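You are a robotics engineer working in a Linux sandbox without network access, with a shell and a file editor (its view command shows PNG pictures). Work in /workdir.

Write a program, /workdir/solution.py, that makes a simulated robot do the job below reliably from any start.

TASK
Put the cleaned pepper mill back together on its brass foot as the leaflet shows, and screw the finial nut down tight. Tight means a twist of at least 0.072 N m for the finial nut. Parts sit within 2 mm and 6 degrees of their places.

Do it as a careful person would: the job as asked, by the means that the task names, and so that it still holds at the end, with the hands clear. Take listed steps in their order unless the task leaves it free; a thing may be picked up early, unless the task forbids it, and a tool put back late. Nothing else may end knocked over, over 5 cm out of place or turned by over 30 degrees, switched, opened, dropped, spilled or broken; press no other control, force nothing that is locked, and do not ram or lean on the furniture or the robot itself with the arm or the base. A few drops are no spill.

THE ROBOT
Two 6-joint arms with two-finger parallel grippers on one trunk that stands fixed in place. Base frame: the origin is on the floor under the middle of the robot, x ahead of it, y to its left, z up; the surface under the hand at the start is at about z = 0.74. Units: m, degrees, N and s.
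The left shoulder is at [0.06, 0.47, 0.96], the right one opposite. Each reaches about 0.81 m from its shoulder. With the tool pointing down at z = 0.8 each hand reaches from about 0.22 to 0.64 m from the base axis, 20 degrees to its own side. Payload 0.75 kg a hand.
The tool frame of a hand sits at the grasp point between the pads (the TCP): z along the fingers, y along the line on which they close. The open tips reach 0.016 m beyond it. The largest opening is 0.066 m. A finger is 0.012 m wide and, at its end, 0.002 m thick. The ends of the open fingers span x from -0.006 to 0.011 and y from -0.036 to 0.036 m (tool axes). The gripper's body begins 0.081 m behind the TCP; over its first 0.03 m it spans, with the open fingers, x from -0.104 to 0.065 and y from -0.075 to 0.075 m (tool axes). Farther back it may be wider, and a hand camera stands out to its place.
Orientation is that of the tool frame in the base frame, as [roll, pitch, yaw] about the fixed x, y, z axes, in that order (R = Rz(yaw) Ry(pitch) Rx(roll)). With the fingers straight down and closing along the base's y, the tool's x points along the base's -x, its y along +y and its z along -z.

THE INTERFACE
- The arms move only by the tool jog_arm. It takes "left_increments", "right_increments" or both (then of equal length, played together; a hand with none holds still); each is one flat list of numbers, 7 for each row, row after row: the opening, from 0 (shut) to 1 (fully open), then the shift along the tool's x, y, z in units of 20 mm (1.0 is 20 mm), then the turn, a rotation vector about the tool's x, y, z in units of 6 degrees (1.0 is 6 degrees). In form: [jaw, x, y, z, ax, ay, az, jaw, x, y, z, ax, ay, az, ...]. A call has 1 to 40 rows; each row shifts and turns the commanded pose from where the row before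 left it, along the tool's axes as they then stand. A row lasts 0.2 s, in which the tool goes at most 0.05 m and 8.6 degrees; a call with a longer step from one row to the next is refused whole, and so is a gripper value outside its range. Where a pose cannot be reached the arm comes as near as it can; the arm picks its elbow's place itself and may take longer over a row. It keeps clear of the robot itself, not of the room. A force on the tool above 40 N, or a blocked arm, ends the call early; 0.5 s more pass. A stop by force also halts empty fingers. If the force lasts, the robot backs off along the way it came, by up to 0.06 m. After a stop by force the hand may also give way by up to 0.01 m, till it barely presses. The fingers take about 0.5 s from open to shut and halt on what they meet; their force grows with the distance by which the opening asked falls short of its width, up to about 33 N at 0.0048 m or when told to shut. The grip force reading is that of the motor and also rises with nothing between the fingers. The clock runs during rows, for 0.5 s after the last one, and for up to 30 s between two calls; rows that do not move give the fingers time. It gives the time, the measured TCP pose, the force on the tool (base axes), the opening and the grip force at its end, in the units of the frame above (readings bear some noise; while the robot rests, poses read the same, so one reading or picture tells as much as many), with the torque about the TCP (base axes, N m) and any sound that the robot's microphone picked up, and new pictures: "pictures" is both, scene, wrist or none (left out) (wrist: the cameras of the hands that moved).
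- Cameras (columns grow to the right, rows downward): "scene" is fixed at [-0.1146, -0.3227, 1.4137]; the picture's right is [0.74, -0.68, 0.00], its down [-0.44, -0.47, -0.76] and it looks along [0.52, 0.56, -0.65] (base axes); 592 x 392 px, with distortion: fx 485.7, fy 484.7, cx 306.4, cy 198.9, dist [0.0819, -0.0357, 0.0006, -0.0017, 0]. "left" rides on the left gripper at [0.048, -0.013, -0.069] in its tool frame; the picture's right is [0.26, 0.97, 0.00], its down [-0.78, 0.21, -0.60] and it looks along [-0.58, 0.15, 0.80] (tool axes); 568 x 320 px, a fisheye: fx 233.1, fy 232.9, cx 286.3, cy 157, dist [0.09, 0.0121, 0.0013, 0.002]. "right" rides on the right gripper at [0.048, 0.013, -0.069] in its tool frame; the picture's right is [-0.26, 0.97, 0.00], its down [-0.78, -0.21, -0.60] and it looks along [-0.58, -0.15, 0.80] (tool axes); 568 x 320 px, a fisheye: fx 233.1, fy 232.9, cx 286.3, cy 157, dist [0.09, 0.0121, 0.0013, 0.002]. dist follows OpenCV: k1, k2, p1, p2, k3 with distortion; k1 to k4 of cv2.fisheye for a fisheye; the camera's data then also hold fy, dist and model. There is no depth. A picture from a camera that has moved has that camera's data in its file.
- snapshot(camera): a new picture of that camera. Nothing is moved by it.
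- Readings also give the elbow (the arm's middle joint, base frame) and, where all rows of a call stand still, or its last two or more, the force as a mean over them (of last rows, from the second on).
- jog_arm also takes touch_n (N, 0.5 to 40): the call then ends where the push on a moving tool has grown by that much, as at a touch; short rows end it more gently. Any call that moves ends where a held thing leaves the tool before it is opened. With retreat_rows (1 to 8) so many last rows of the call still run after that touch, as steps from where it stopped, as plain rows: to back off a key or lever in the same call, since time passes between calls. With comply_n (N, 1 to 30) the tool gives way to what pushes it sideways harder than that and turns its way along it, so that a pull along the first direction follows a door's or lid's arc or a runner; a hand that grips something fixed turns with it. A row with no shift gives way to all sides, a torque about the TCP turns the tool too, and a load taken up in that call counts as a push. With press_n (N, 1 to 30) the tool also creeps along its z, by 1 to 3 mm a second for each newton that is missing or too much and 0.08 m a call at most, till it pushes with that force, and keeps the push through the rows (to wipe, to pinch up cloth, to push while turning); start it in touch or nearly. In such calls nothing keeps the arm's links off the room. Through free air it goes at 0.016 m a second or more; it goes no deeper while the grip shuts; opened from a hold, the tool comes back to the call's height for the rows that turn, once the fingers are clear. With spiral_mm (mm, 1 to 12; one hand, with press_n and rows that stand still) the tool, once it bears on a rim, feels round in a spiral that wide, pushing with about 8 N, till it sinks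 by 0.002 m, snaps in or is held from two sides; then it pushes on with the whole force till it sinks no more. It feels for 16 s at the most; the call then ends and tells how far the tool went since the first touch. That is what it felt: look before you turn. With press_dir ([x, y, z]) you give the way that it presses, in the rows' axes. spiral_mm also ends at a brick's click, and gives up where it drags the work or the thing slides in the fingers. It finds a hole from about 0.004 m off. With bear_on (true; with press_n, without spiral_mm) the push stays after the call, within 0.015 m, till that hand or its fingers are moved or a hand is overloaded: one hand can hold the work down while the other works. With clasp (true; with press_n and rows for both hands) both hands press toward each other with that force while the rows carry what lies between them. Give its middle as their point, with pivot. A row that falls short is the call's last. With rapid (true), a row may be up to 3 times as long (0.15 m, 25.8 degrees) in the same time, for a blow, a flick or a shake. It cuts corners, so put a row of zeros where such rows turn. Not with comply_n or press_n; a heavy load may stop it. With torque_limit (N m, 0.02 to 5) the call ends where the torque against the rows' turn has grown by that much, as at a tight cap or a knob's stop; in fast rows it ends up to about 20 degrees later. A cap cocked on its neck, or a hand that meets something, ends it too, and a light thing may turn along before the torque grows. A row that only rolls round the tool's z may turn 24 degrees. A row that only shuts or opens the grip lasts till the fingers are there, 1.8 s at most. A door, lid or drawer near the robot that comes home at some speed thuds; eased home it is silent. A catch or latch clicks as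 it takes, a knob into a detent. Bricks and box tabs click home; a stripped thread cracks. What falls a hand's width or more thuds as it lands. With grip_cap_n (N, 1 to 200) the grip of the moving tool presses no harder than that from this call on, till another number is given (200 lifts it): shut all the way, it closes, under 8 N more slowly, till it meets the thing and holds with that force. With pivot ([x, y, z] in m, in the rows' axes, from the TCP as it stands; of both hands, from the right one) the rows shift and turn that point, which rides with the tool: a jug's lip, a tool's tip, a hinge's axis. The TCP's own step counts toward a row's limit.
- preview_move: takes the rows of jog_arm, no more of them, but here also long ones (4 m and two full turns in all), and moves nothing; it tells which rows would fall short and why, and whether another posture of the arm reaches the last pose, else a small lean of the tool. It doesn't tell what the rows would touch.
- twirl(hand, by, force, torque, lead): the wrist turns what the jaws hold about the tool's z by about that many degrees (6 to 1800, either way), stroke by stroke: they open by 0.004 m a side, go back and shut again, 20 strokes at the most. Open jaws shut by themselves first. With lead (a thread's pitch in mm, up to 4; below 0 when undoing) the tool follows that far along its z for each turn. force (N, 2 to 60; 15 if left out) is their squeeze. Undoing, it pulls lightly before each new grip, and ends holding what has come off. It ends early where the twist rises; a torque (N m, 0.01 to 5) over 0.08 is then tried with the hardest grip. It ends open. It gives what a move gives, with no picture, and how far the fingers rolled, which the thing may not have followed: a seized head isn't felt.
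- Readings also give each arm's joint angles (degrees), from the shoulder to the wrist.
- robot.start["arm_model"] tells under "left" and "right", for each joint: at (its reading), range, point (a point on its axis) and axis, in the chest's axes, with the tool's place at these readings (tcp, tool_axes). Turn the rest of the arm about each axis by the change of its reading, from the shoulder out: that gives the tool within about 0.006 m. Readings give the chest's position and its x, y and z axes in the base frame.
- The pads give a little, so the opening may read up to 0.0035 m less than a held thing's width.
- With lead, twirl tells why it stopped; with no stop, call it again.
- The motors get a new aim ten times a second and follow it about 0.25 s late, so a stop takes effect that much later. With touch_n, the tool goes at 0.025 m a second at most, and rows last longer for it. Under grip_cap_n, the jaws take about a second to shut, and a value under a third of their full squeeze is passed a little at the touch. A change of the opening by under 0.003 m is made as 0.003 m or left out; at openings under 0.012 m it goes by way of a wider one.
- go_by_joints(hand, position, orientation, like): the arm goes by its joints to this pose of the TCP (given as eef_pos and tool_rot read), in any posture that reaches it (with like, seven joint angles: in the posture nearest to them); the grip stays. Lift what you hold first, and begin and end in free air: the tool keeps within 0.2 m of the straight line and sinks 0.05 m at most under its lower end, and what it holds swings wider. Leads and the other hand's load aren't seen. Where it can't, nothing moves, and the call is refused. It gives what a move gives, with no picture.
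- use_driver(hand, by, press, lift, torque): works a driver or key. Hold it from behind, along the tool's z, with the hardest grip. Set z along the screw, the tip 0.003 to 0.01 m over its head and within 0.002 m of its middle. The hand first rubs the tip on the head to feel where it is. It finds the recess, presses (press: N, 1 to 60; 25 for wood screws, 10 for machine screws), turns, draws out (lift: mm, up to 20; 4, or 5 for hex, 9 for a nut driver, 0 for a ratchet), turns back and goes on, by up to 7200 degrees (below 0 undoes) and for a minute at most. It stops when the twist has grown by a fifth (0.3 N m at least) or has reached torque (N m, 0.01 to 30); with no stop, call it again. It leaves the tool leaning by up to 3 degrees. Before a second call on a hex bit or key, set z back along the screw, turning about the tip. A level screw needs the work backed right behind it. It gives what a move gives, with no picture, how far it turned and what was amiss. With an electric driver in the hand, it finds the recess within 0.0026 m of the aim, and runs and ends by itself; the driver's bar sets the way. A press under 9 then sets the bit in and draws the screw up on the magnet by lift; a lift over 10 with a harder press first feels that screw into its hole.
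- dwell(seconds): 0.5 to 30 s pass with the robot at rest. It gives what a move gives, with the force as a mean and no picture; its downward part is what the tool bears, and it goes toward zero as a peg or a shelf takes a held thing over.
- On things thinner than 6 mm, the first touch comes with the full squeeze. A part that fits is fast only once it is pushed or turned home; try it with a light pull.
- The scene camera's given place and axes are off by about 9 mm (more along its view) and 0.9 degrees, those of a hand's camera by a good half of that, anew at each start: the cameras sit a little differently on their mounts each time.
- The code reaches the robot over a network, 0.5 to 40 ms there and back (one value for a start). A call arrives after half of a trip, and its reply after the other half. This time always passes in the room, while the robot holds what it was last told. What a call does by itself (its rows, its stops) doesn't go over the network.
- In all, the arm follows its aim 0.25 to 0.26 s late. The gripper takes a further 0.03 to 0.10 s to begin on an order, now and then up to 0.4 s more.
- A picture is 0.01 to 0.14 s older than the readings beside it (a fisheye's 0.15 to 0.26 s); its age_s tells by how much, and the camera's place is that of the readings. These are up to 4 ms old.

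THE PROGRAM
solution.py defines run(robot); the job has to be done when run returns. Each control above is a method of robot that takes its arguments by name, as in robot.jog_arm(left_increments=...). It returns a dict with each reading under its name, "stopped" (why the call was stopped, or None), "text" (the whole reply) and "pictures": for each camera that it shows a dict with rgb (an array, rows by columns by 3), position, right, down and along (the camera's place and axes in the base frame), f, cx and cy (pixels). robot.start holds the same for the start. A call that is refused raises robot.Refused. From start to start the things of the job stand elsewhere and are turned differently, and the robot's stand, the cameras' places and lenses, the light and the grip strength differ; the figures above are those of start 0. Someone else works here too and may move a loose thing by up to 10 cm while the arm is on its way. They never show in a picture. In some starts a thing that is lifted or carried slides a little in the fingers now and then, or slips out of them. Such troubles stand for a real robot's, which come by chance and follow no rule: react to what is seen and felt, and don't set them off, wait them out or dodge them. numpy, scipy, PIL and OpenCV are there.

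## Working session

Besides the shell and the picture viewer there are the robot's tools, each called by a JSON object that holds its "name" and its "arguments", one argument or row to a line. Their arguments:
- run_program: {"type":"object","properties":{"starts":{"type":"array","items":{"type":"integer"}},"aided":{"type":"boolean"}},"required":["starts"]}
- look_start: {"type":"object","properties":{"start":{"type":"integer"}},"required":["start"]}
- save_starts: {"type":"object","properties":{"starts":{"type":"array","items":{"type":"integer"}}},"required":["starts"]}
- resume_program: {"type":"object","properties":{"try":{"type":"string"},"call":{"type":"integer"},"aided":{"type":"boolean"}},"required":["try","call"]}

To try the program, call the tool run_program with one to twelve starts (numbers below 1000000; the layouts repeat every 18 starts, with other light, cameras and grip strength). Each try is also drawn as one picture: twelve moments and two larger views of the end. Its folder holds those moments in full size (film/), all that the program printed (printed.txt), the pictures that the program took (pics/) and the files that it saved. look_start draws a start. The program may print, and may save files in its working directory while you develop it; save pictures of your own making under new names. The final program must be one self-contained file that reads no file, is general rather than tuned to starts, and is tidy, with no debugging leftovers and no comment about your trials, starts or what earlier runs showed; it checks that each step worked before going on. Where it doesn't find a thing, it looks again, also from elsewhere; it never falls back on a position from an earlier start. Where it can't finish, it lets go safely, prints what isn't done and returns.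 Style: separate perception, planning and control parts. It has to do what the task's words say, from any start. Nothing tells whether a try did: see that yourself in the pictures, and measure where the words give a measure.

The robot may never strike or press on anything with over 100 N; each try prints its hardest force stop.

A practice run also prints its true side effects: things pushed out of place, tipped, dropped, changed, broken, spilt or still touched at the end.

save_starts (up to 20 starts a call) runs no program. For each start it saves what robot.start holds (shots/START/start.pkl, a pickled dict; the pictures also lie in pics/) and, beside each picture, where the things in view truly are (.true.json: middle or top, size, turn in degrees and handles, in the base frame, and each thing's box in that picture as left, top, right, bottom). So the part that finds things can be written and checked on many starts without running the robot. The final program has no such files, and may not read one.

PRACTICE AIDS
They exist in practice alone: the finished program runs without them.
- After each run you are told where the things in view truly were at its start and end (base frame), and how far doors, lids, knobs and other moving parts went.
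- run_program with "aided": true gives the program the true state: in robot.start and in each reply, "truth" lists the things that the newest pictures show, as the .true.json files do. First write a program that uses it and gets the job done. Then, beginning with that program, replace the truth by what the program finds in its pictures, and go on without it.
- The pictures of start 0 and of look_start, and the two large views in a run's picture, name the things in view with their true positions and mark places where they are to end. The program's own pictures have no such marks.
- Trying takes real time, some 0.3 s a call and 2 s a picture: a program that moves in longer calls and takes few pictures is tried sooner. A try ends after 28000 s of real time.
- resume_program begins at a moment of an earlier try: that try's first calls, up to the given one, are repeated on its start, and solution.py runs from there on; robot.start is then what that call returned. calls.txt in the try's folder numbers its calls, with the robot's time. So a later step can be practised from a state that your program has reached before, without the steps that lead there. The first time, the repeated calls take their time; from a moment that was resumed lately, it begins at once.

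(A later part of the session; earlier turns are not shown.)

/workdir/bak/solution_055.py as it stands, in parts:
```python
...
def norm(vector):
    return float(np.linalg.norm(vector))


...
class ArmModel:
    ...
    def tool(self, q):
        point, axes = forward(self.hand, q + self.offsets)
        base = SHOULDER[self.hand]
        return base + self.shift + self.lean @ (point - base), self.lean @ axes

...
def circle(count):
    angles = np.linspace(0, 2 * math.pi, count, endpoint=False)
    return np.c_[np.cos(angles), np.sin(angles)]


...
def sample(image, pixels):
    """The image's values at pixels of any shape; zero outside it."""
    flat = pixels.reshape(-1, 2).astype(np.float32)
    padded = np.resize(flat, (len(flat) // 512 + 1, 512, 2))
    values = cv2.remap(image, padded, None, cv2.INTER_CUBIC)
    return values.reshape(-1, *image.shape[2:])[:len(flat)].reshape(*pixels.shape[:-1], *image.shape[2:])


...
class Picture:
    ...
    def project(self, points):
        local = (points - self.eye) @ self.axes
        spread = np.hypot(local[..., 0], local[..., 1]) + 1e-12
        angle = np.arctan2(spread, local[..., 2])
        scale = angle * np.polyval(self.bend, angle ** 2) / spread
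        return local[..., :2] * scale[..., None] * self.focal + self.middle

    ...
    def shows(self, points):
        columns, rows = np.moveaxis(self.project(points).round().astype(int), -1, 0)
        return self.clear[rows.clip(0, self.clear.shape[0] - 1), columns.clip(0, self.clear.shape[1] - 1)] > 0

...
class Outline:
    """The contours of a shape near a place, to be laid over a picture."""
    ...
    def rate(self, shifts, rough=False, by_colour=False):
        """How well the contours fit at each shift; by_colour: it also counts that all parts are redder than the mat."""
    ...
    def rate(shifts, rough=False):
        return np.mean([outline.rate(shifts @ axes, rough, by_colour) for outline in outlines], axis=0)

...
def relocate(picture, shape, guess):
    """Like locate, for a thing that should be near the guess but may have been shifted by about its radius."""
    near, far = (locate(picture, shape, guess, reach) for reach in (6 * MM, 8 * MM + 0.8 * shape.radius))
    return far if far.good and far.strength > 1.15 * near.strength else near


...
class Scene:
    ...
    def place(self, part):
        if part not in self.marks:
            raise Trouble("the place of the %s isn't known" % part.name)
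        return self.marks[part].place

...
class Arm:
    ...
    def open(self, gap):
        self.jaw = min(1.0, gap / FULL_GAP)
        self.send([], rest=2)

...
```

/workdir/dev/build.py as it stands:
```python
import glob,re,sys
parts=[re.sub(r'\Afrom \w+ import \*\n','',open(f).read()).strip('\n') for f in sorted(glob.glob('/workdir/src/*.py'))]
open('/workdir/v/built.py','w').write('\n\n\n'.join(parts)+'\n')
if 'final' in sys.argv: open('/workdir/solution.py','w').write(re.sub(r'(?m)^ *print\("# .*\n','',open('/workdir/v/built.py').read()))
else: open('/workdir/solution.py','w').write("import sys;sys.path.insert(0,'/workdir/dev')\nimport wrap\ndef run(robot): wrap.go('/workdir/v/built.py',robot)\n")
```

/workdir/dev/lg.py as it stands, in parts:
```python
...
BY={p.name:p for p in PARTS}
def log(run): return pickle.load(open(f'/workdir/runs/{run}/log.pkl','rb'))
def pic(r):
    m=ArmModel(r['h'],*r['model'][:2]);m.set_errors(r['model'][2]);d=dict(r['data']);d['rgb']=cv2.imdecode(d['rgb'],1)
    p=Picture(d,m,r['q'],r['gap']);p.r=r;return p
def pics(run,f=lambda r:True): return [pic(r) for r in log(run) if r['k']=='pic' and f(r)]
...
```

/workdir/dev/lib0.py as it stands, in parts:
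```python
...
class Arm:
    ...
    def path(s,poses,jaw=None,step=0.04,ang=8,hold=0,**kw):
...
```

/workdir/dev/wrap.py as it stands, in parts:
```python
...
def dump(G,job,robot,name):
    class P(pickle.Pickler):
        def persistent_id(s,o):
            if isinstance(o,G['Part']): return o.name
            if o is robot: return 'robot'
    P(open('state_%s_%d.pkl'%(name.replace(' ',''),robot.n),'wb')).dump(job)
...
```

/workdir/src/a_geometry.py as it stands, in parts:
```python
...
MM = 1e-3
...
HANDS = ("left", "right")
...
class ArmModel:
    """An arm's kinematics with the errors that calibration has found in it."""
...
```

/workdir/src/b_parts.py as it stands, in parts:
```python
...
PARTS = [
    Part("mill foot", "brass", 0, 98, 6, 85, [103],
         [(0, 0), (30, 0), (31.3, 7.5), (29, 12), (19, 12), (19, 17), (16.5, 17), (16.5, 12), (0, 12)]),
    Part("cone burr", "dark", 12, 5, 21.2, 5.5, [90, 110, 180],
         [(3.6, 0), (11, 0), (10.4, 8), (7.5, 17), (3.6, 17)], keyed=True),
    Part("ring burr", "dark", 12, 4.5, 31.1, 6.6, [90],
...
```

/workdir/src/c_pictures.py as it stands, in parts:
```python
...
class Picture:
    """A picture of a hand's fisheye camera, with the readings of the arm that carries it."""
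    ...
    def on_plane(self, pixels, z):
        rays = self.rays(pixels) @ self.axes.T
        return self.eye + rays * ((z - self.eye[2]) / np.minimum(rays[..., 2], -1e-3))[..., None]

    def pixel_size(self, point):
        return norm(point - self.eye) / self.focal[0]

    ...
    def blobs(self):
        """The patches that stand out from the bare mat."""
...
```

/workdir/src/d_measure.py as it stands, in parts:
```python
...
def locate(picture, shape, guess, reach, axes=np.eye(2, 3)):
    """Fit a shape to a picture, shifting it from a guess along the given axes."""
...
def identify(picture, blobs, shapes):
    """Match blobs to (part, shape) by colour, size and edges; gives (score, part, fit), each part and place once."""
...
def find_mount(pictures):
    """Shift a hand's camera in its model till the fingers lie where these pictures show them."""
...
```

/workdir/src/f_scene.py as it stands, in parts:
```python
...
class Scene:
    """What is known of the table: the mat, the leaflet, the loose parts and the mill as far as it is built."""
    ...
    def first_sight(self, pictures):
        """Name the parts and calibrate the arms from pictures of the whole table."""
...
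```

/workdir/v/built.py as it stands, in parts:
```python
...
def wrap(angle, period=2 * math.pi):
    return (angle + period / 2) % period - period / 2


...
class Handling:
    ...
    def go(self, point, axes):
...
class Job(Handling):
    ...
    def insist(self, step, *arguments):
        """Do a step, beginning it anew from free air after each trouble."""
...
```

```bash
cd /workdir; python - <<'E'
import cv2,numpy as np,glob
fs=sorted(glob.glob('runs/055_start49/pics/*_left.png'))
sel=[f for f in fs if 80<=int(f.split('/')[-1][:3])<=172][:18]
ims=[]
for f in sel:
    im=cv2.imread(f);im=cv2.resize(im,None,fx=.8,fy=.8);cv2.putText(im,f.split('/')[-1][:3],(5,20),0,.7,(0,255,255),2);ims.append(im)
while len(ims)%3: ims.append(ims[0]*0)
cv2.imwrite('v/m49.png',np.vstack([np.hstack(ims[i:i+3]) for i in range(0,len(ims),3)]))
E
```

```text
(no output)
```

View /workdir/v/m49.png

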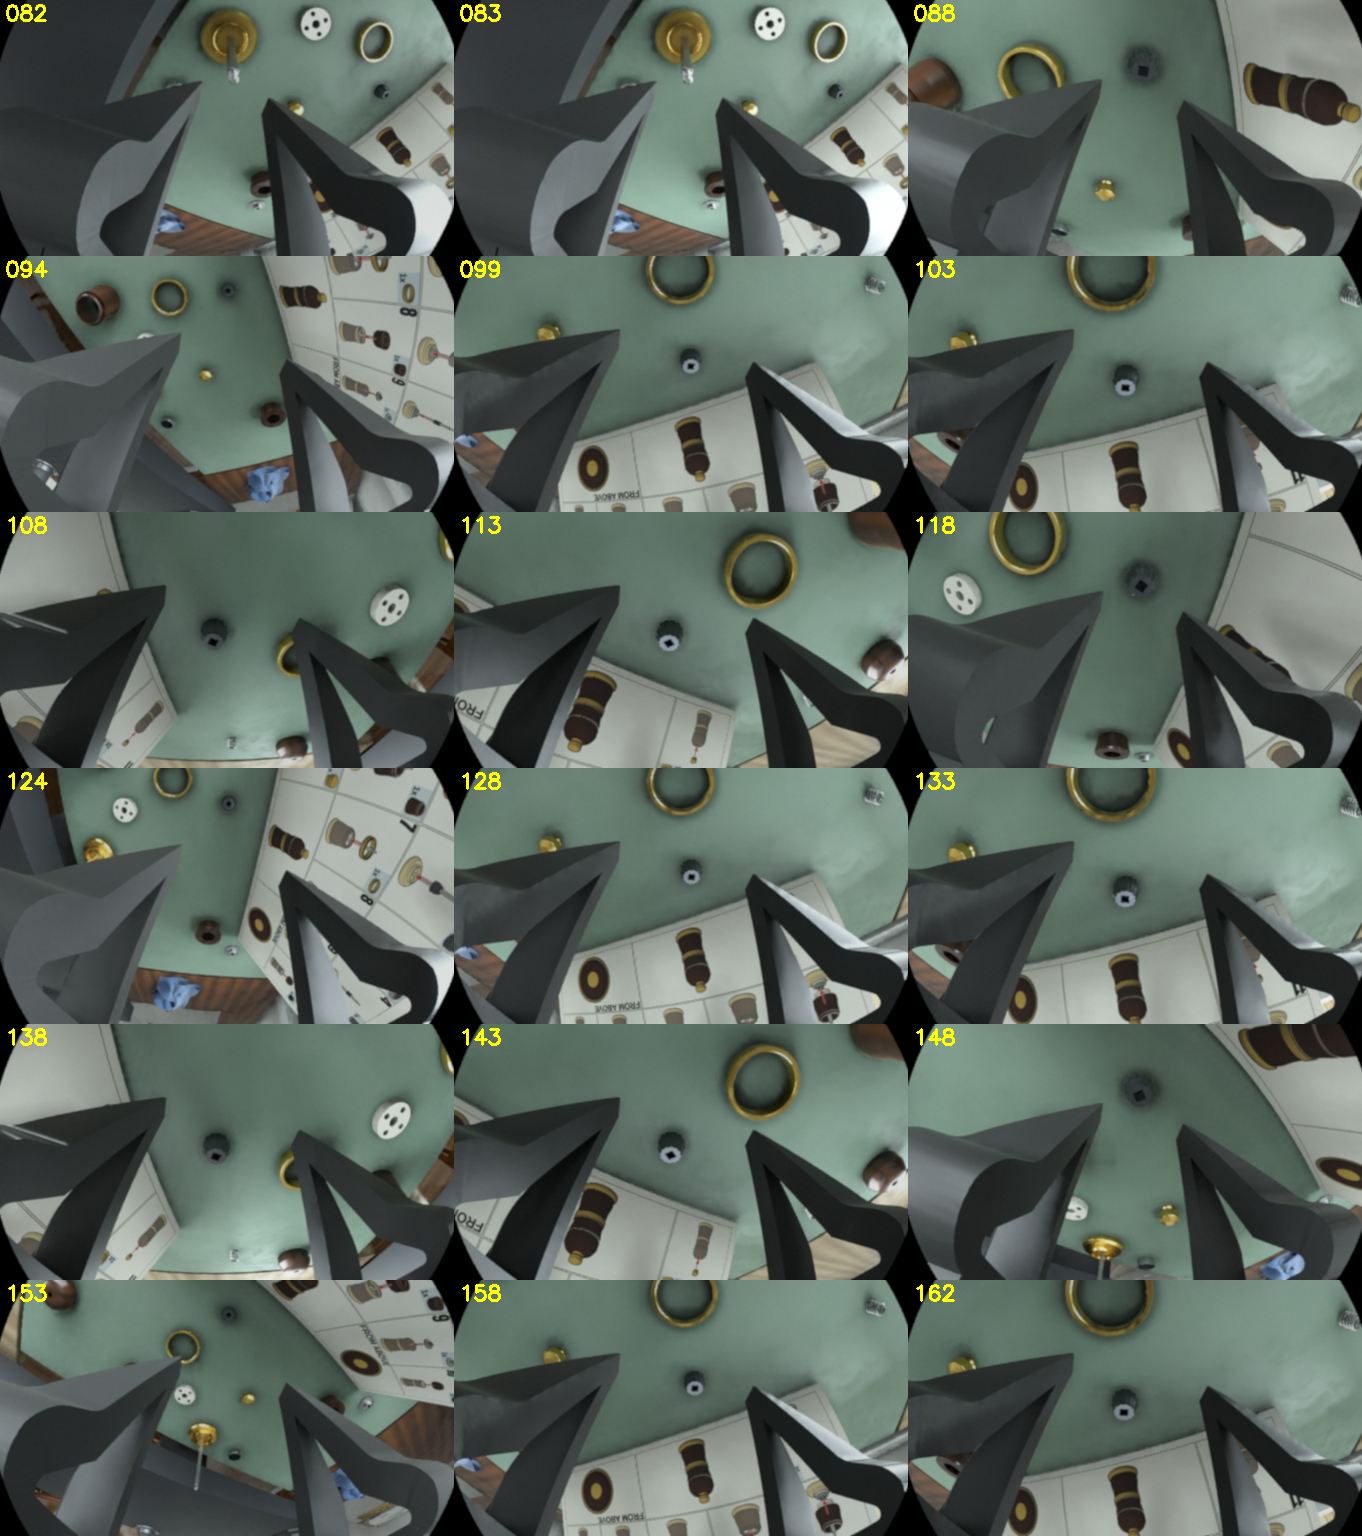

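```bash
cd /workdir; cat dev/lg.py; cat > dev/e49.py <<'E'
def main(G,robot):
    j=G['Job'](robot);j.insist(j.survey);j.insist(j.place_foot)
    for p in G['PARTS'][1:4]: j.insist(j.fit,p)
E
python dev/build.py; cat > solution.py <<'E'
import sys;sys.path.insert(0,'/workdir/dev')
import wrap,e49
def run(robot): wrap.go('/workdir/v/built.py',robot,e49.main)
E
ls runs/*/log.pkl | wc -l; du -sh runs
```

```text
import sys;sys.path[:0]=['/workdir/dev','/workdir/src']
from j_job import *
import pickle,mont,time,glob
np.set_printoptions(precision=2,suppress=True,linewidth=200)
BY={p.name:p for p in PARTS}
def log(run): return pickle.load(open(f'/workdir/runs/{run}/log.pkl','rb'))
def pic(r):
    m=ArmModel(r['h'],*r['model'][:2]);m.set_errors(r['model'][2]);d=dict(r['data']);d['rgb']=cv2.imdecode(d['rgb'],1)
    p=Picture(d,m,r['q'],r['gap']);p.r=r;return p
def pics(run,f=lambda r:True): return [pic(r) for r in log(run) if r['k']=='pic' and f(r)]
def crop(p,shape=None,place=None,centre=None,size=70,zoom=3,color=(0,0,255)):
    c=p.project(place+UP*shape.height/2 if centre is None else centre).round().astype(int)
    im=cv2.copyMakeBorder(p.rgb[...,::-1],200,200,200,200,0);c=c.clip(-100,[660,410]);im=im[c[1]+200-size:c[1]+200+size,c[0]+200-size:c[0]+200+size]
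    im=cv2.resize(im,None,fx=zoom,fy=zoom,interpolation=cv2.INTER_CUBIC)
    if shape:
        pts=shape.contours(p.eye-place,0.0025)[0]+place
        for u in (p.project(pts[p.shows(pts)])-c+size+0.5)*zoom-0.5: cv2.circle(im,tuple(u.round().astype(int)),1,color,-1)
    return im
116
5.1G	runs
```

{"name": "run_program", "arguments": {
  "starts": [49],
  "aided": true
}}

```text
start 49: the program ran to its end; ended at 477 s after 311 calls; force stops 0; side effects: none; picture: runs/056_start49/film.png
truly, at the start (base frame, m): mill foot middle [0.444, 0.077, 0.807], turned -33.0 degrees; cone burr middle [0.463, 0.162, 0.749], turned 61.0 degrees; ring burr middle [0.232, -0.036, 0.747], turned -77.0 degrees; spring middle [0.453, 0.373, 0.748], turned -167.0 degrees; shaft guide middle [0.305, 0.139, 0.744], turned 67.0 degrees; tall barrel middle [0.28, 0.233, 0.764], turned -15.0 degrees; brass band middle [0.382, 0.188, 0.746], turned 30.0 degrees; short barrel middle [0.455, -0.096, 0.754], turned 108.0 degrees; drive plate middle [0.519, -0.174, 0.746], turned -111.0 degrees; mill head middle [0.349, 0.406, 0.756], turned -34.0 degrees; finial nut middle [0.371, 0.046, 0.75], turned -2.0 degrees; pepper mill leaflet middle [0.62, 0.087, 0.873], turned -90.0 degrees; blue napkin middle [0.35, -0.461, 0.759], its own corners [[0.266, -0.464, 0.75], [0.344, -0.569, 0.742], [0.392, -0.362, 0.76], [0.319, -0.343, 0.743]], 21% lying open
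truly, at the end (base frame, m): mill foot middle [0.24, 0.062, 0.807], turned -64.0 degrees; cone burr middle [0.24, 0.062, 0.76], turned 117.0 degrees; ring burr middle [0.241, 0.062, 0.759], turned 94.0 degrees; spring middle [0.24, 0.063, 0.777], turned -166.0 degrees; shaft guide middle [0.305, 0.139, 0.744], turned 67.0 degrees; tall barrel middle [0.28, 0.233, 0.764], turned -15.0 degrees; brass band middle [0.382, 0.188, 0.746], turned 30.0 degrees; short barrel middle [0.455, -0.096, 0.754], turned 108.0 degrees; drive plate middle [0.519, -0.174, 0.746], turned -111.0 degrees; mill head middle [0.349, 0.406, 0.756], turned -34.0 degrees; finial nut middle [0.371, 0.046, 0.75], turned -2.0 degrees; blue napkin middle [0.35, -0.461, 0.759], its own corners [[0.266, -0.464, 0.75], [0.344, -0.569, 0.742], [0.392, -0.362, 0.76], [0.319, -0.343, 0.743]], 21% lying open; pepper mill leaflet middle [0.62, 0.087, 0.873], turned -90.0 degrees
95 Trying again, since the cone burr is not where it was.
140 Trying again, since the cone burr is not where it was.
187 Trying again, since the cone burr is not where it was.
342 Trying again, since the spring is not where it was.
calls 311
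```

```bash
cd /workdir; cp bak/solution_055.py solution.py; cat > dev/ab.py <<'E'
from lg import *
import collections
runs=['056_start49']+[r.split('/')[-2] for r in sorted(glob.glob('/workdir/runs/05[1]*/log.pkl')+glob.glob('/workdir/runs/03[0-4]*/log.pkl'))]
rows=[];rng=np.random.default_rng(0)
for run in runs:
    L=log(run)
    for i,r in enumerate(L):
        if r['k']!='pic' or 'take/sight' not in r['w'] or r['fallen']: continue
        p=pic(r)
        # the part under the hand
        c=[(norm((v-p.tool[0])[:2]),k) for k,v in r['marks'].items()]
        if not c or min(c)[0]>0.02: continue
        name=min(c)[1];part=BY[name];place=r['marks'][name]
        t=r['truth'].get(name);off=norm(np.array(t['centre'][:2])-place[:2]) if t else 1
        def stat(place):
            f=relocate(p,part.shape,place);o=Outline(p,part.shape,f.place)
            if len(o.points)<12: return None
            ring=np.c_[circle(12)*(2*part.radius+0.004),np.zeros(12)]
            bg=np.median(o.rate(ring))
            light=np.median(sample(p.rgb.astype(np.float32),p.project(o.points)))
            return f.strength,f.share,bg,light
        s=stat(place)
        if s: rows.append((run,r['n'],name,'present' if off<0.012 else 'moved',off,*s))
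        for k in range(2):
            q=place+np.r_[rng.normal(size=2)*0.04,0]
            if all(norm(np.array(v['centre'][:2])-q[:2])>0.06+part.radius for v in r['truth'].values()) and p.shows(q[None]).all() and q[0]>0.22:
                s=stat(q)
                if s and s[1]>0.7: rows.append((run,r['n'],name,'bare',0,*s))
pickle.dump(rows,open('/workdir/v/ab.pkl','wb'))
pr=[x for x in rows if x[3]=='present']
print(len(pr))
for x in sorted(pr,key=lambda x:x[5])[:25]: print(*x[:4],np.array(x[4:]))
for x in rows:
    if x[3]=='moved': print(*x[:4],np.array(x[4:]))
b=np.array([x[5:] for x in rows if x[3]=='bare']);print(len(b),np.percentile(b,[5,25,50,75,90,95,99],axis=0))
E
time python dev/ab.py
```

```text
475
056_start49 98 cone burr present [ 0.    0.25  1.    0.03 51.24]
056_start49 123 cone burr present [ 0.    0.28  1.    0.03 51.56]
056_start49 73 cone burr present [ 0.    0.3   1.    0.03 60.1 ]
032_start35 50 cone burr present [ 0.01  0.32  1.    0.06 63.31]
032_start31 73 cone burr present [ 0.    0.33  1.    0.05 71.72]
032_start35 52 cone burr present [ 0.01  0.35  1.    0.06 58.29]
034_start31 75 cone burr present [ 0.    0.39  1.    0.04 85.72]
056_start49 150 cone burr present [ 0.    0.39  1.    0.04 60.04]
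034_start31 77 cone burr present [ 0.    0.4   1.    0.06 85.11]
032_start31 71 cone burr present [ 0.    0.42  1.    0.05 90.51]
056_start49 148 cone burr present [ 0.    0.45  1.    0.03 60.37]
051_start44 349 drive plate present [ 0.    0.47  0.97  0.04 69.17]
030_start15 52 mill head present [ 0.    0.47  1.    0.04 61.08]
030_start15 771 cone burr present [ 0.    0.47  1.    0.04 70.14]
034_start40 504 mill head present [ 0.01  0.51  1.    0.06 94.52]
031_start0 188 mill head present [ 0.    0.51  1.    0.06 60.26]
034_start40 50 cone burr present [ 0.01  0.52  1.    0.05 76.45]
030_start15 769 cone burr present [ 0.    0.52  1.    0.04 70.91]
051_start43 73 cone burr present [ 0.    0.53  1.    0.07 68.15]
031_start0 50 mill head present [ 0.    0.53  1.    0.05 68.38]
056_start49 188 ring burr present [ 0.    0.53  1.    0.04 59.33]
032_start28 434 drive plate present [  0.     0.54   0.97   0.04 104.  ]
031_start0 123 mill head present [ 0.    0.54  1.    0.06 64.35]
051_start44 347 drive plate present [ 0.    0.54  1.    0.04 75.89]
034_start36 50 cone burr present [ 0.    0.54  1.    0.06 79.56]
056_start49 228 spring moved [ 0.36  0.04  1.    0.03 84.33]
030_start3 50 finial nut moved [  0.01   1.07   1.     0.06 128.72]
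030_start3 52 finial nut moved [  0.01   0.85   1.     0.06 115.73]
030_start3 151 tall barrel moved [ 0.01  0.81  1.    0.07 62.6 ]
030_start3 153 tall barrel moved [ 0.01  0.76  1.    0.07 57.74]
030_start3 354 mill head moved [ 0.01  0.51  1.    0.07 64.58]
030_start3 356 mill head moved [ 0.01  0.54  1.    0.06 57.4 ]
031_start13 50 mill head moved [  0.07   0.07   1.     0.07 169.85]
031_start3 50 mill head moved [ 0.01  0.45  1.    0.07 65.45]
031_start3 52 mill head moved [ 0.01  0.47  1.    0.05 63.16]
031_start3 115 mill head moved [ 0.01  0.54  1.    0.05 81.05]
031_start3 117 mill head moved [ 0.01  0.54  1.    0.06 84.34]
031_start3 181 mill head moved [ 0.02  0.54  1.    0.05 83.57]
031_start3 183 mill head moved [ 0.02  0.57  1.    0.06 82.51]
032_start30 303 short barrel moved [  0.08   0.04   1.     0.03 206.8 ]
032_start31 151 spring moved [  0.37   0.03   1.     0.05 131.67]
032_start34 73 cone burr moved [  0.06   0.07   1.     0.03 138.44]
034_start31 178 spring moved [  0.37   0.11   1.     0.08 112.92]
034_start36 350 drive plate moved [  0.06   0.13   0.97   0.06 120.  ]
034_start37 447 finial nut moved [  0.01   0.77   1.     0.06 134.21]
034_start37 449 finial nut moved [  0.01   0.74   1.     0.08 124.82]
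034_start38 171 drive plate moved [  0.22   0.97   1.     0.05 179.74]
034_start38 173 drive plate moved [  0.22   0.86   1.     0.05 193.07]
034_start39 71 cone burr moved [ 0.01  0.54  1.    0.06 66.45]
034_start39 73 cone burr moved [ 0.01  0.57  1.    0.06 71.09]
034_start39 329 tall barrel moved [ 0.01  0.7   1.    0.05 56.35]
034_start39 331 tall barrel moved [ 0.01  0.6   1.    0.07 49.74]
034_start39 541 mill head moved [ 0.01  0.57  1.    0.06 69.15]
034_start39 543 mill head moved [ 0.01  0.66  1.    0.08 68.51]
034_start39 575 finial nut moved [  0.01   0.7    1.     0.07 100.08]
034_start39 577 finial nut moved [ 0.01  0.61  1.    0.06 87.44]
034_start40 119 ring burr moved [  0.06   0.05   1.     0.06 144.11]
034_start41 190 shaft guide moved [  0.07   0.04   1.     0.05 167.77]
034_start41 450 finial nut moved [  0.01   0.78   1.     0.06 125.91]
051_start41 441 finial nut moved [  0.01   0.77   1.     0.06 122.59]
051_start43 230 tall barrel moved [  0.05   0.08   1.     0.04 144.69]
051_start44 264 brass band moved [ 0.08  0.08  1.    0.06 65.04]
34 [[  0.03   0.73   0.03  83.2 ]
 [  0.06   0.82   0.04 127.9 ]
 [  0.12   1.     0.06 152.58]
 [  0.22   1.     0.09 184.21]
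 [  0.28   1.     0.11 206.75]
 [  0.34   1.     0.13 212.7 ]
 [  0.37   1.     0.17 220.27]]
real	0m29.309s
user	0m28.725s
sys	0m0.935s
```

```bash
cd /workdir; grep -H "# rise" runs/03[0-4]*/trace.txt runs/051*/trace.txt runs/056*/trace.txt | awk '{print $NF, $0}' | sort -n | head -20; echo; grep -H "# rise" runs/03[0-4]*/trace.txt runs/051*/trace.txt | awk '{h=$(NF-1); if (h>2.2||h<-3) print}' | head -40; grep -H "# rise" runs/03[0-4]*/trace.txt runs/051*/trace.txt | wc -l
```

```text
0.28 runs/032_start34/trace.txt:1641 # rise cone burr -7.2 0.28
0.28 runs/032_start34/trace.txt:2313 # rise cone burr -4.1 0.28
0.30 runs/032_start34/trace.txt:1358 # rise cone burr -5.3 0.30
0.30 runs/032_start34/trace.txt:342 # rise cone burr -5.7 0.30
0.31 runs/032_start34/trace.txt:1648 # rise cone burr 104.5 0.31
0.31 runs/032_start34/trace.txt:2322 # rise cone burr 4.0 0.31
0.32 runs/032_start34/trace.txt:1005 # rise cone burr 2.3 0.32
0.32 runs/032_start34/trace.txt:2018 # rise cone burr -6.4 0.32
0.32 runs/032_start34/trace.txt:708 # rise cone burr -8.8 0.32
0.33 runs/032_start34/trace.txt:696 # rise cone burr 13.0 0.33
0.34 runs/032_start34/trace.txt:997 # rise cone burr -7.8 0.34
0.35 runs/032_start34/trace.txt:688 # rise cone burr 104.4 0.35
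0.36 runs/032_start34/trace.txt:1346 # rise cone burr -8.5 0.36
0.36 runs/032_start34/trace.txt:2306 # rise cone burr -8.7 0.36
0.36 runs/032_start34/trace.txt:335 # rise cone burr -6.6 0.36
0.36 runs/032_start34/trace.txt:991 # rise cone burr -8.1 0.36
0.39 runs/032_start34/trace.txt:350 # rise cone burr -7.3 0.39
0.40 runs/032_start34/trace.txt:1656 # rise cone burr -8.9 0.40
0.40 runs/056_start49/trace.txt:277 # rise cone burr -1.6 0.40
0.41 runs/032_start34/trace.txt:1338 # rise cone burr 104.9 0.41

runs/032_start28/trace.txt:478 # rise brass band -3.5 0.92
runs/032_start28/trace.txt:769 # rise finial nut 3.2 0.81
runs/032_start29/trace.txt:577 # rise finial nut 3.8 0.82
runs/032_start30/trace.txt:694 # rise finial nut 3.7 0.58
runs/032_start31/trace.txt:537 # rise short barrel 2.7 0.80
runs/032_start31/trace.txt:692 # rise finial nut 3.0 0.73
runs/032_start33/trace.txt:633 # rise finial nut 4.3 0.67
runs/032_start34/trace.txt:335 # rise cone burr -6.6 0.36
runs/032_start34/trace.txt:342 # rise cone burr -5.7 0.30
runs/032_start34/trace.txt:350 # rise cone burr -7.3 0.39
runs/032_start34/trace.txt:688 # rise cone burr 104.4 0.35
runs/032_start34/trace.txt:696 # rise cone burr 13.0 0.33
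runs/032_start34/trace.txt:708 # rise cone burr -8.8 0.32
runs/032_start34/trace.txt:991 # rise cone burr -8.1 0.36
runs/032_start34/trace.txt:997 # rise cone burr -7.8 0.34
runs/032_start34/trace.txt:1005 # rise cone burr 2.3 0.32
runs/032_start34/trace.txt:1338 # rise cone burr 104.9 0.41
runs/032_start34/trace.txt:1346 # rise cone burr -8.5 0.36
runs/032_start34/trace.txt:1358 # rise cone burr -5.3 0.30
runs/032_start34/trace.txt:1641 # rise cone burr -7.2 0.28
runs/032_start34/trace.txt:1648 # rise cone burr 104.5 0.31
runs/032_start34/trace.txt:1656 # rise cone burr -8.9 0.40
runs/032_start34/trace.txt:1996 # rise cone burr 104.2 0.41
runs/032_start34/trace.txt:2006 # rise cone burr -8.5 0.41
runs/032_start34/trace.txt:2018 # rise cone burr -6.4 0.32
runs/032_start34/trace.txt:2306 # rise cone burr -8.7 0.36
runs/032_start34/trace.txt:2313 # rise cone burr -4.1 0.28
runs/032_start34/trace.txt:2322 # rise cone burr 4.0 0.31
runs/032_start35/trace.txt:656 # rise finial nut 3.8 0.65
runs/034_start31/trace.txt:584 # rise short barrel 2.5 0.79
runs/034_start31/trace.txt:749 # rise finial nut 3.2 0.84
runs/034_start32/trace.txt:605 # rise finial nut 3.3 0.66
runs/034_start36/trace.txt:681 # rise finial nut 2.4 0.62
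runs/034_start37/trace.txt:291 # rise spring -3.6 0.66
runs/034_start37/trace.txt:659 # rise finial nut 3.2 0.79
runs/034_start38/trace.txt:220 # rise spring 3.1 0.64
runs/034_start38/trace.txt:672 # rise finial nut 3.5 0.68
runs/034_start39/trace.txt:618 # rise short barrel 5.2 0.61
runs/034_start39/trace.txt:856 # rise finial nut 4.2 0.65
runs/034_start40/trace.txt:328 # rise spring -3.9 0.56
220
```

```bash
cd /workdir; cat > dev/gh.py <<'E'
from lg import *
runs=['056_start49']+[r.split('/')[-2] for r in sorted(glob.glob('/workdir/runs/05[1]*/log.pkl')+glob.glob('/workdir/runs/03[0-4]*/log.pkl'))]
for run in runs:
    L=[r for r in log(run) if r['k']=='pic']
    T={}
    for r in L:
        if 'survey' in r['w']:
            for k,v in r['truth'].items(): T.setdefault(k,np.array(v['centre']))
    r=[r for r in L if 'survey' not in r['w']]
    if not r: continue
    r=r[0];out=[]
    for p in PARTS:
        m=r['marks'].get(p.name)
        if m is None: out.append('%s missing'%p.name)
        elif p.name in T and norm((m-T[p.name])[:2])>0.025: out.append('%s at %s true %s'%(p.name,m[:2],T[p.name][:2]))
    print(run,out)
E
python dev/gh.py
```

```text
056_start49 ['spring at [0.49 0.01] true [0.45 0.37]']
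030_start0 []
030_start10 []
030_start15 []
030_start3 ['tall barrel missing']
031_start0 []
031_start13 []
031_start3 ['tall barrel missing']
032_start28 []
032_start29 []
032_start30 []
032_start31 ['spring at [0.49 0.01] true [0.45 0.37]']
032_start33 []
032_start34 []
032_start35 []
034_start31 ['spring at [0.49 0.01] true [0.45 0.37]']
034_start32 []
034_start36 []
034_start37 []
034_start38 ['drive plate at [0.46 0.13] true [ 0.36 -0.08]']
034_start39 ['tall barrel missing']
034_start40 []
034_start41 []
051_start41 []
051_start42 []
051_start43 []
051_start44 []
```

```bash
cd /workdir; cat > dev/gh2.py <<'E'
from lg import *
for run,name in (('056_start49','spring'),('034_start38','drive plate'),('034_start39','tall barrel')):
    L=log(run);first=[r for r in L if r['k']=='pic' and 'survey' not in r['w']][0]
    P=pics(run,lambda r:'survey' in r['w'] and r['gap']>0.06)
    T={}
    for p in P:
        for k,v in p.r['truth'].items(): T.setdefault(k,np.array(v['centre']))
    ims=[];print(run,{k:v[:2] for k,v in first['marks'].items()})
    for p in P:
        shapes=[(part,part.shape) for part in PARTS];bl=p.blobs()
        m=identify(p,bl,shapes)
        print(p.r['h'],p.r['n'],[(part.name,round(s,1),f.place[:2]) for s,part,f in m if part.name==name or norm((f.place-T[name])[:2])<0.04],'shown' if p.shows(T[name][None])[0] else '',[ (round(b.radius*1e3),b.colour) for b in bl if norm((p.on_plane(b.pixel,0.75)-T[name])[:2])<0.04])
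        im=p.rgb[...,::-1].copy();im[p.mat]=im[p.mat]*0.8+[0,50,0]
        cv2.circle(im,tuple(p.project(T[name]).round().astype(int).clip(-999,999)),16,(0,255,255),1)
        for s,part,f in m:
            if part.name==name: cv2.circle(im,tuple(p.project(f.place).round().astype(int)),12,(0,0,255),1)
        ims.append(cv2.resize(im,None,fx=.7,fy=.7))
    while len(ims)%4: ims.append(ims[0]*0)
    cv2.imwrite('/workdir/v/g_%s.png'%run,np.vstack([np.hstack(ims[i:i+4]) for i in range(0,len(ims),4)]))
E
python dev/gh2.py
```

```text
056_start49 {'shaft guide': array([0.3 , 0.14]), 'drive plate': array([ 0.51, -0.18]), 'mill foot': array([0.44, 0.07]), 'brass band': array([0.38, 0.19]), 'finial nut': array([0.37, 0.04]), 'cone burr': array([0.46, 0.16]), 'ring burr': array([ 0.23, -0.04]), 'short barrel': array([ 0.45, -0.1 ]), 'tall barrel': array([0.28, 0.23]), 'spring': array([0.49, 0.01]), 'mill head': array([0.35, 0.41])}
left 6 [('cone burr', np.float64(0.3), array([0.45, 0.37]))] shown [(10, array([ 0.03, -0.02, -0.24], dtype=float32))]
left 8 [('spring', np.float64(1.2), array([0.44, 0.36]))] shown [(10, array([ 0.03, -0.02, -0.26], dtype=float32))]
left 10 [] shown [(10, array([ 0.09, -0.06, -0.09], dtype=float32))]
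left 12 [('spring', np.float64(2.7), array([0.48, 0.02]))]  []
left 14 [] shown []
left 16 []  []
left 18 [] shown [(9, array([ 0.07, -0.05, -0.05], dtype=float32))]
left 20 [('spring', np.float64(0.7), array([0.43, 0.38]))] shown [(11, array([ 0.04, -0.03, -0.25], dtype=float32))]
right 29 []  []
right 31 []  []
right 33 []  []
right 35 [] shown [(14, array([ 0.03, -0.02, -0.23], dtype=float32))]
right 37 []  []
right 39 []  []
034_start38 {'shaft guide': array([0.45, 0.12]), 'brass band': array([ 0.53, -0.11]), 'ring burr': array([0.36, 0.03]), 'mill foot': array([0.49, 0.21]), 'cone burr': array([0.39, 0.15]), 'short barrel': array([0.45, 0.05]), 'finial nut': array([0.42, 0.23]), 'mill head': array([0.31, 0.21]), 'tall barrel': array([0.32, 0.43]), 'drive plate': array([0.46, 0.13]), 'spring': array([0.43, 0.42])}
left 6 []  []
left 8 []  []
left 10 []  []
left 12 [] shown []
left 14 []  []
left 16 []  []
left 18 [] shown []
left 20 [] shown []
right 29 [('spring', np.float64(0.2), array([ 0.35, -0.06]))] shown [(16, array([ 0.1 , -0.07, -0.34], dtype=float32))]
right 31 []  []
right 33 [('drive plate', np.float64(5.0), array([ 0.34, -0.07]))] shown [(18, array([ 0.12, -0.1 ,  0.02], dtype=float32))]
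right 35 []  []
right 37 [('spring', np.float64(0.0), array([ 0.34, -0.07]))] shown [(23, array([ 0.11, -0.07, -0.24], dtype=float32))]
right 39 [('drive plate', np.float64(7.0), array([0.45, 0.12]))] shown [(19, array([ 0.12, -0.08, -0.4 ], dtype=float32))]
034_start39 {'shaft guide': array([ 0.41, -0.12]), 'ring burr': array([0.47, 0.06]), 'brass band': array([ 0.42, -0.03]), 'cone burr': array([0.46, 0.16]), 'drive plate': array([0.41, 0.09]), 'finial nut': array([0.41, 0.33]), 'short barrel': array([ 0.53, -0.18]), 'mill foot': array([0.32, 0.23]), 'spring': array([0.4 , 0.14]), 'mill head': array([0.48, 0.29])}
left 6 [('mill head', np.float64(5.0), array([0.28, 0.41]))] shown [(33, array([ 0.2 ,  0.05, -1.19], dtype=float32))]
left 8 [] shown []
left 10 [] shown [(27, array([ 0.24,  0.07, -0.92], dtype=float32))]
left 12 []  []
left 14 []  []
left 16 [] shown []
left 18 [] shown [(23, array([ 0.1 ,  0.05, -0.89], dtype=float32))]
left 20 []  []
right 29 []  []
right 31 []  []
right 33 []  []
right 35 []  []
right 37 []  []
right 39 [] shown []
```

View /workdir/v/g_056_start49.png

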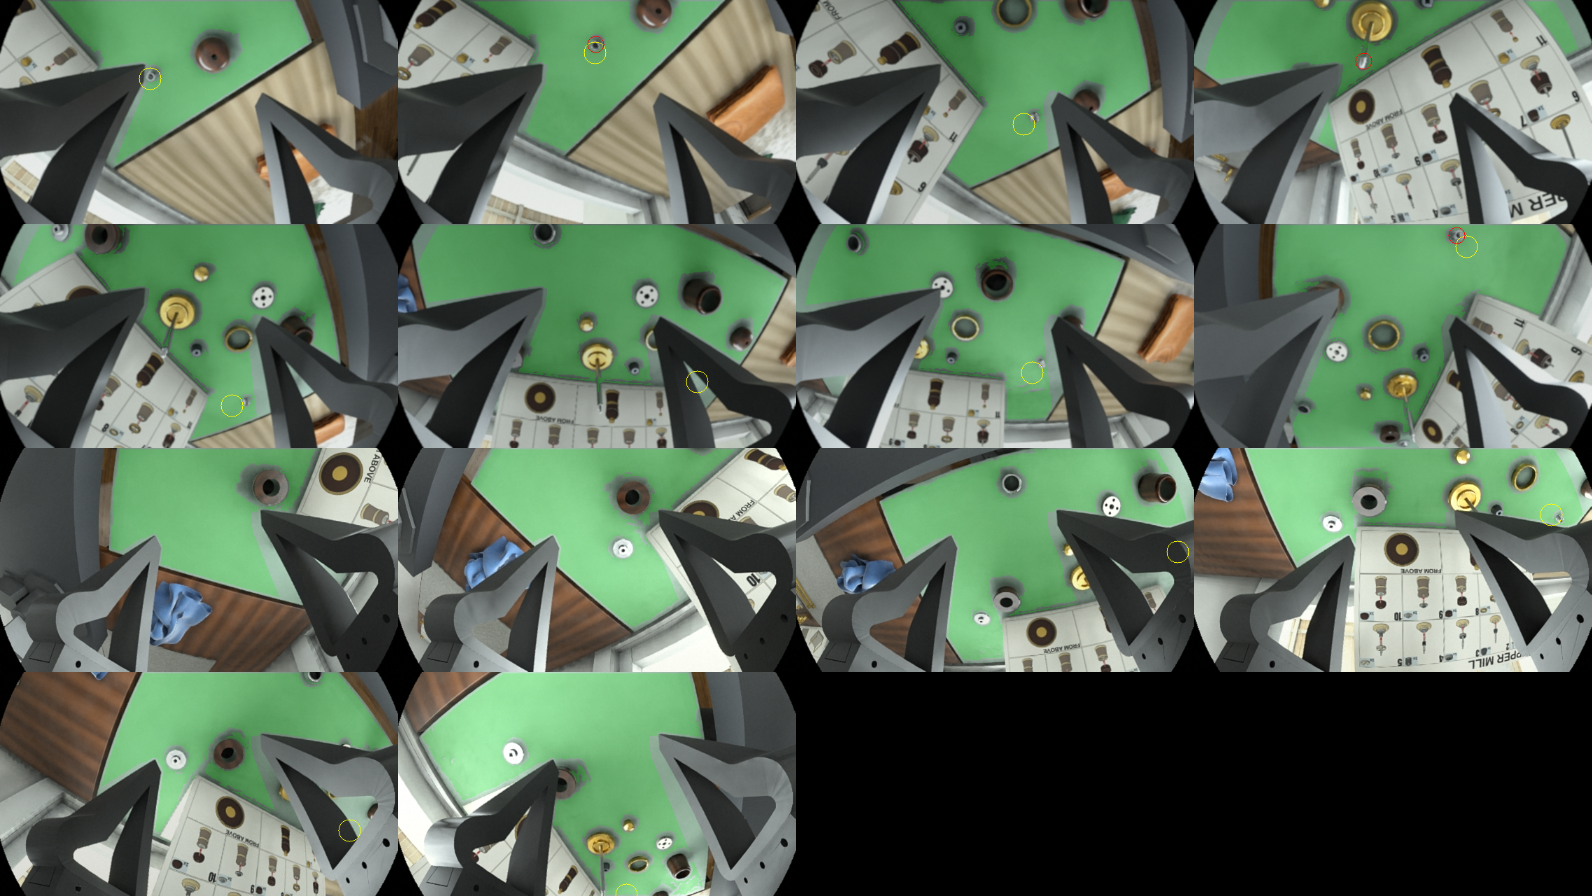

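```bash
cd /workdir/dev; cat > fs.py <<'E'
from lg import *
from multiprocessing import Pool
def one(run):
    try: L=[r for r in log(run) if r['k']=='pic']
    except Exception: return None
    S=[r for r in L if 'survey' in r['w'] and r['gap']>0.06]
    if len(S)!=14 or not S[0]['truth']: return None
    M={}
    for h in HANDS:
        later=[r for r in L if r['h']==h and 'survey' not in r['w']]
        if later: M[h]=ArmModel(h,*later[0]['model'][:2])
        else:
            F=[r for r in L if r['h']==h and 'survey' in r['w']][-4:];F=[pic(r) for r in F]
            M[h]=ArmModel(h,F[0].model.mount_at+find_mount(F)[0],F[0].model.mount_axes)
    P=[]
    for r in S:
        d=dict(r['data']);d['rgb']=cv2.imdecode(d['rgb'],1);P.append(Picture(d,M[r['h']],r['q'],r['gap']))
    T={}
    for r in S:
        for k,v in r['truth'].items(): T.setdefault(k,np.array(v['centre']))
    sc=Scene(M);t=time.time();sc.first_sight(P);out=[]
    for p in PARTS:
        if p not in sc.marks: out.append('%s missing'%p.name)
        elif p.name in T and norm((sc.place(p)-T[p.name])[:2])>0.025: out.append('%s at %s true %s'%(p.name,sc.place(p)[:2],T[p.name][:2]))
    low=[]
    for p in sc.marks:
        f=[locate(q,p.shape,sc.place(p),3*MM) for q in P if q.pixel_size(sc.place(p))<2*MM]
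        s=[x.strength for x in f if x.share>0.7]
        low.append((round(float(np.median(s)),2) if s else -1,len(s),p.name))
    return run,out,sorted(low)[:2],'%.0fs'%(time.time()-t)
if __name__=='__main__':
    by={}
    for f in sorted(glob.glob('/workdir/runs/*/log.pkl')):
        run=f.split('/')[-2]
        if int(run[:3])>=12 and (35>int(run[:3]) or run[:3] in('051','056') or int(run[:3])>56) and glob.glob('/workdir/runs/%s/state_place_foot*'%run): by[run.split('_')[1]]=run
    with Pool(2) as pool:
        for r in pool.imap(one,sorted(by.values())):
            if r: print(*r,flush=True)
E
export OMP_NUM_THREADS=1 OPENBLAS_NUM_THREADS=1; time python fs.py
```

```text
021_start0 [] [(0.61, 5, 'mill foot'), (0.71, 8, 'short barrel')] 3s
021_start13 [] [(0.74, 4, 'spring'), (0.76, 3, 'mill head')] 4s
021_start2 [] [(0.52, 6, 'drive plate'), (0.61, 7, 'short barrel')] 3s
021_start3 ['tall barrel missing'] [(0.68, 4, 'mill foot'), (0.7, 6, 'spring')] 3s
021_start4 [] [(0.73, 6, 'drive plate'), (0.73, 8, 'short barrel')] 4s
024_start1 [] [(0.67, 4, 'drive plate'), (0.76, 6, 'short barrel')] 3s
024_start5 [] [(0.69, 6, 'spring'), (0.78, 5, 'drive plate')] 4s
024_start7 [] [(0.65, 9, 'spring'), (0.75, 7, 'finial nut')] 4s
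024_start8 ['short barrel missing'] [(0.62, 6, 'mill foot'), (0.72, 6, 'finial nut')] 3s
029_start6 [] [(0.67, 6, 'mill foot'), (0.8, 5, 'brass band')] 3s
032_start28 [] [(0.63, 6, 'mill foot'), (0.71, 6, 'drive plate')] 4s
032_start29 [] [(0.76, 5, 'mill foot'), (0.76, 6, 'spring')] 4s
032_start30 [] [(0.7, 7, 'mill foot'), (0.73, 6, 'finial nut')] 3s
032_start33 [] [(0.66, 5, 'spring'), (0.7, 4, 'mill foot')] 3s
032_start34 [] [(0.49, 3, 'drive plate'), (0.62, 6, 'short barrel')] 3s
032_start35 [] [(0.71, 5, 'finial nut'), (0.71, 7, 'mill foot')] 4s
034_start31 ['spring at [0.49 0.01] true [0.45 0.37]'] [(0.12, 8, 'spring'), (0.62, 3, 'mill head')] 4s
034_start32 [] [(0.64, 7, 'spring'), (0.7, 4, 'finial nut')] 4s
034_start36 [] [(0.71, 5, 'mill foot'), (0.77, 5, 'mill head')] 4s
034_start37 [] [(0.73, 4, 'drive plate'), (0.8, 6, 'spring')] 4s
034_start38 ['drive plate at [0.46 0.13] true [ 0.36 -0.08]'] [(0.73, 4, 'spring'), (0.73, 7, 'short barrel')] 4s
034_start39 ['tall barrel missing'] [(0.65, 6, 'spring'), (0.66, 4, 'mill foot')] 4s
034_start40 [] [(0.71, 4, 'spring'), (0.71, 6, 'drive plate')] 4s
051_start41 [] [(0.62, 7, 'finial nut'), (0.68, 7, 'spring')] 4s
051_start42 [] [(0.76, 3, 'cone burr'), (0.78, 3, 'ring burr')] 4s
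051_start43 [] [(0.71, 9, 'spring'), (0.78, 5, 'tall barrel')] 4s
051_start44 [] [(0.6, 6, 'mill foot'), (0.7, 6, 'finial nut')] 4s
056_start49 ['spring at [0.49 0.01] true [0.45 0.37]'] [(0.09, 8, 'spring'), (0.62, 2, 'mill head')] 4s
real	0m52.992s
user	1m39.278s
sys	0m1.805s
```

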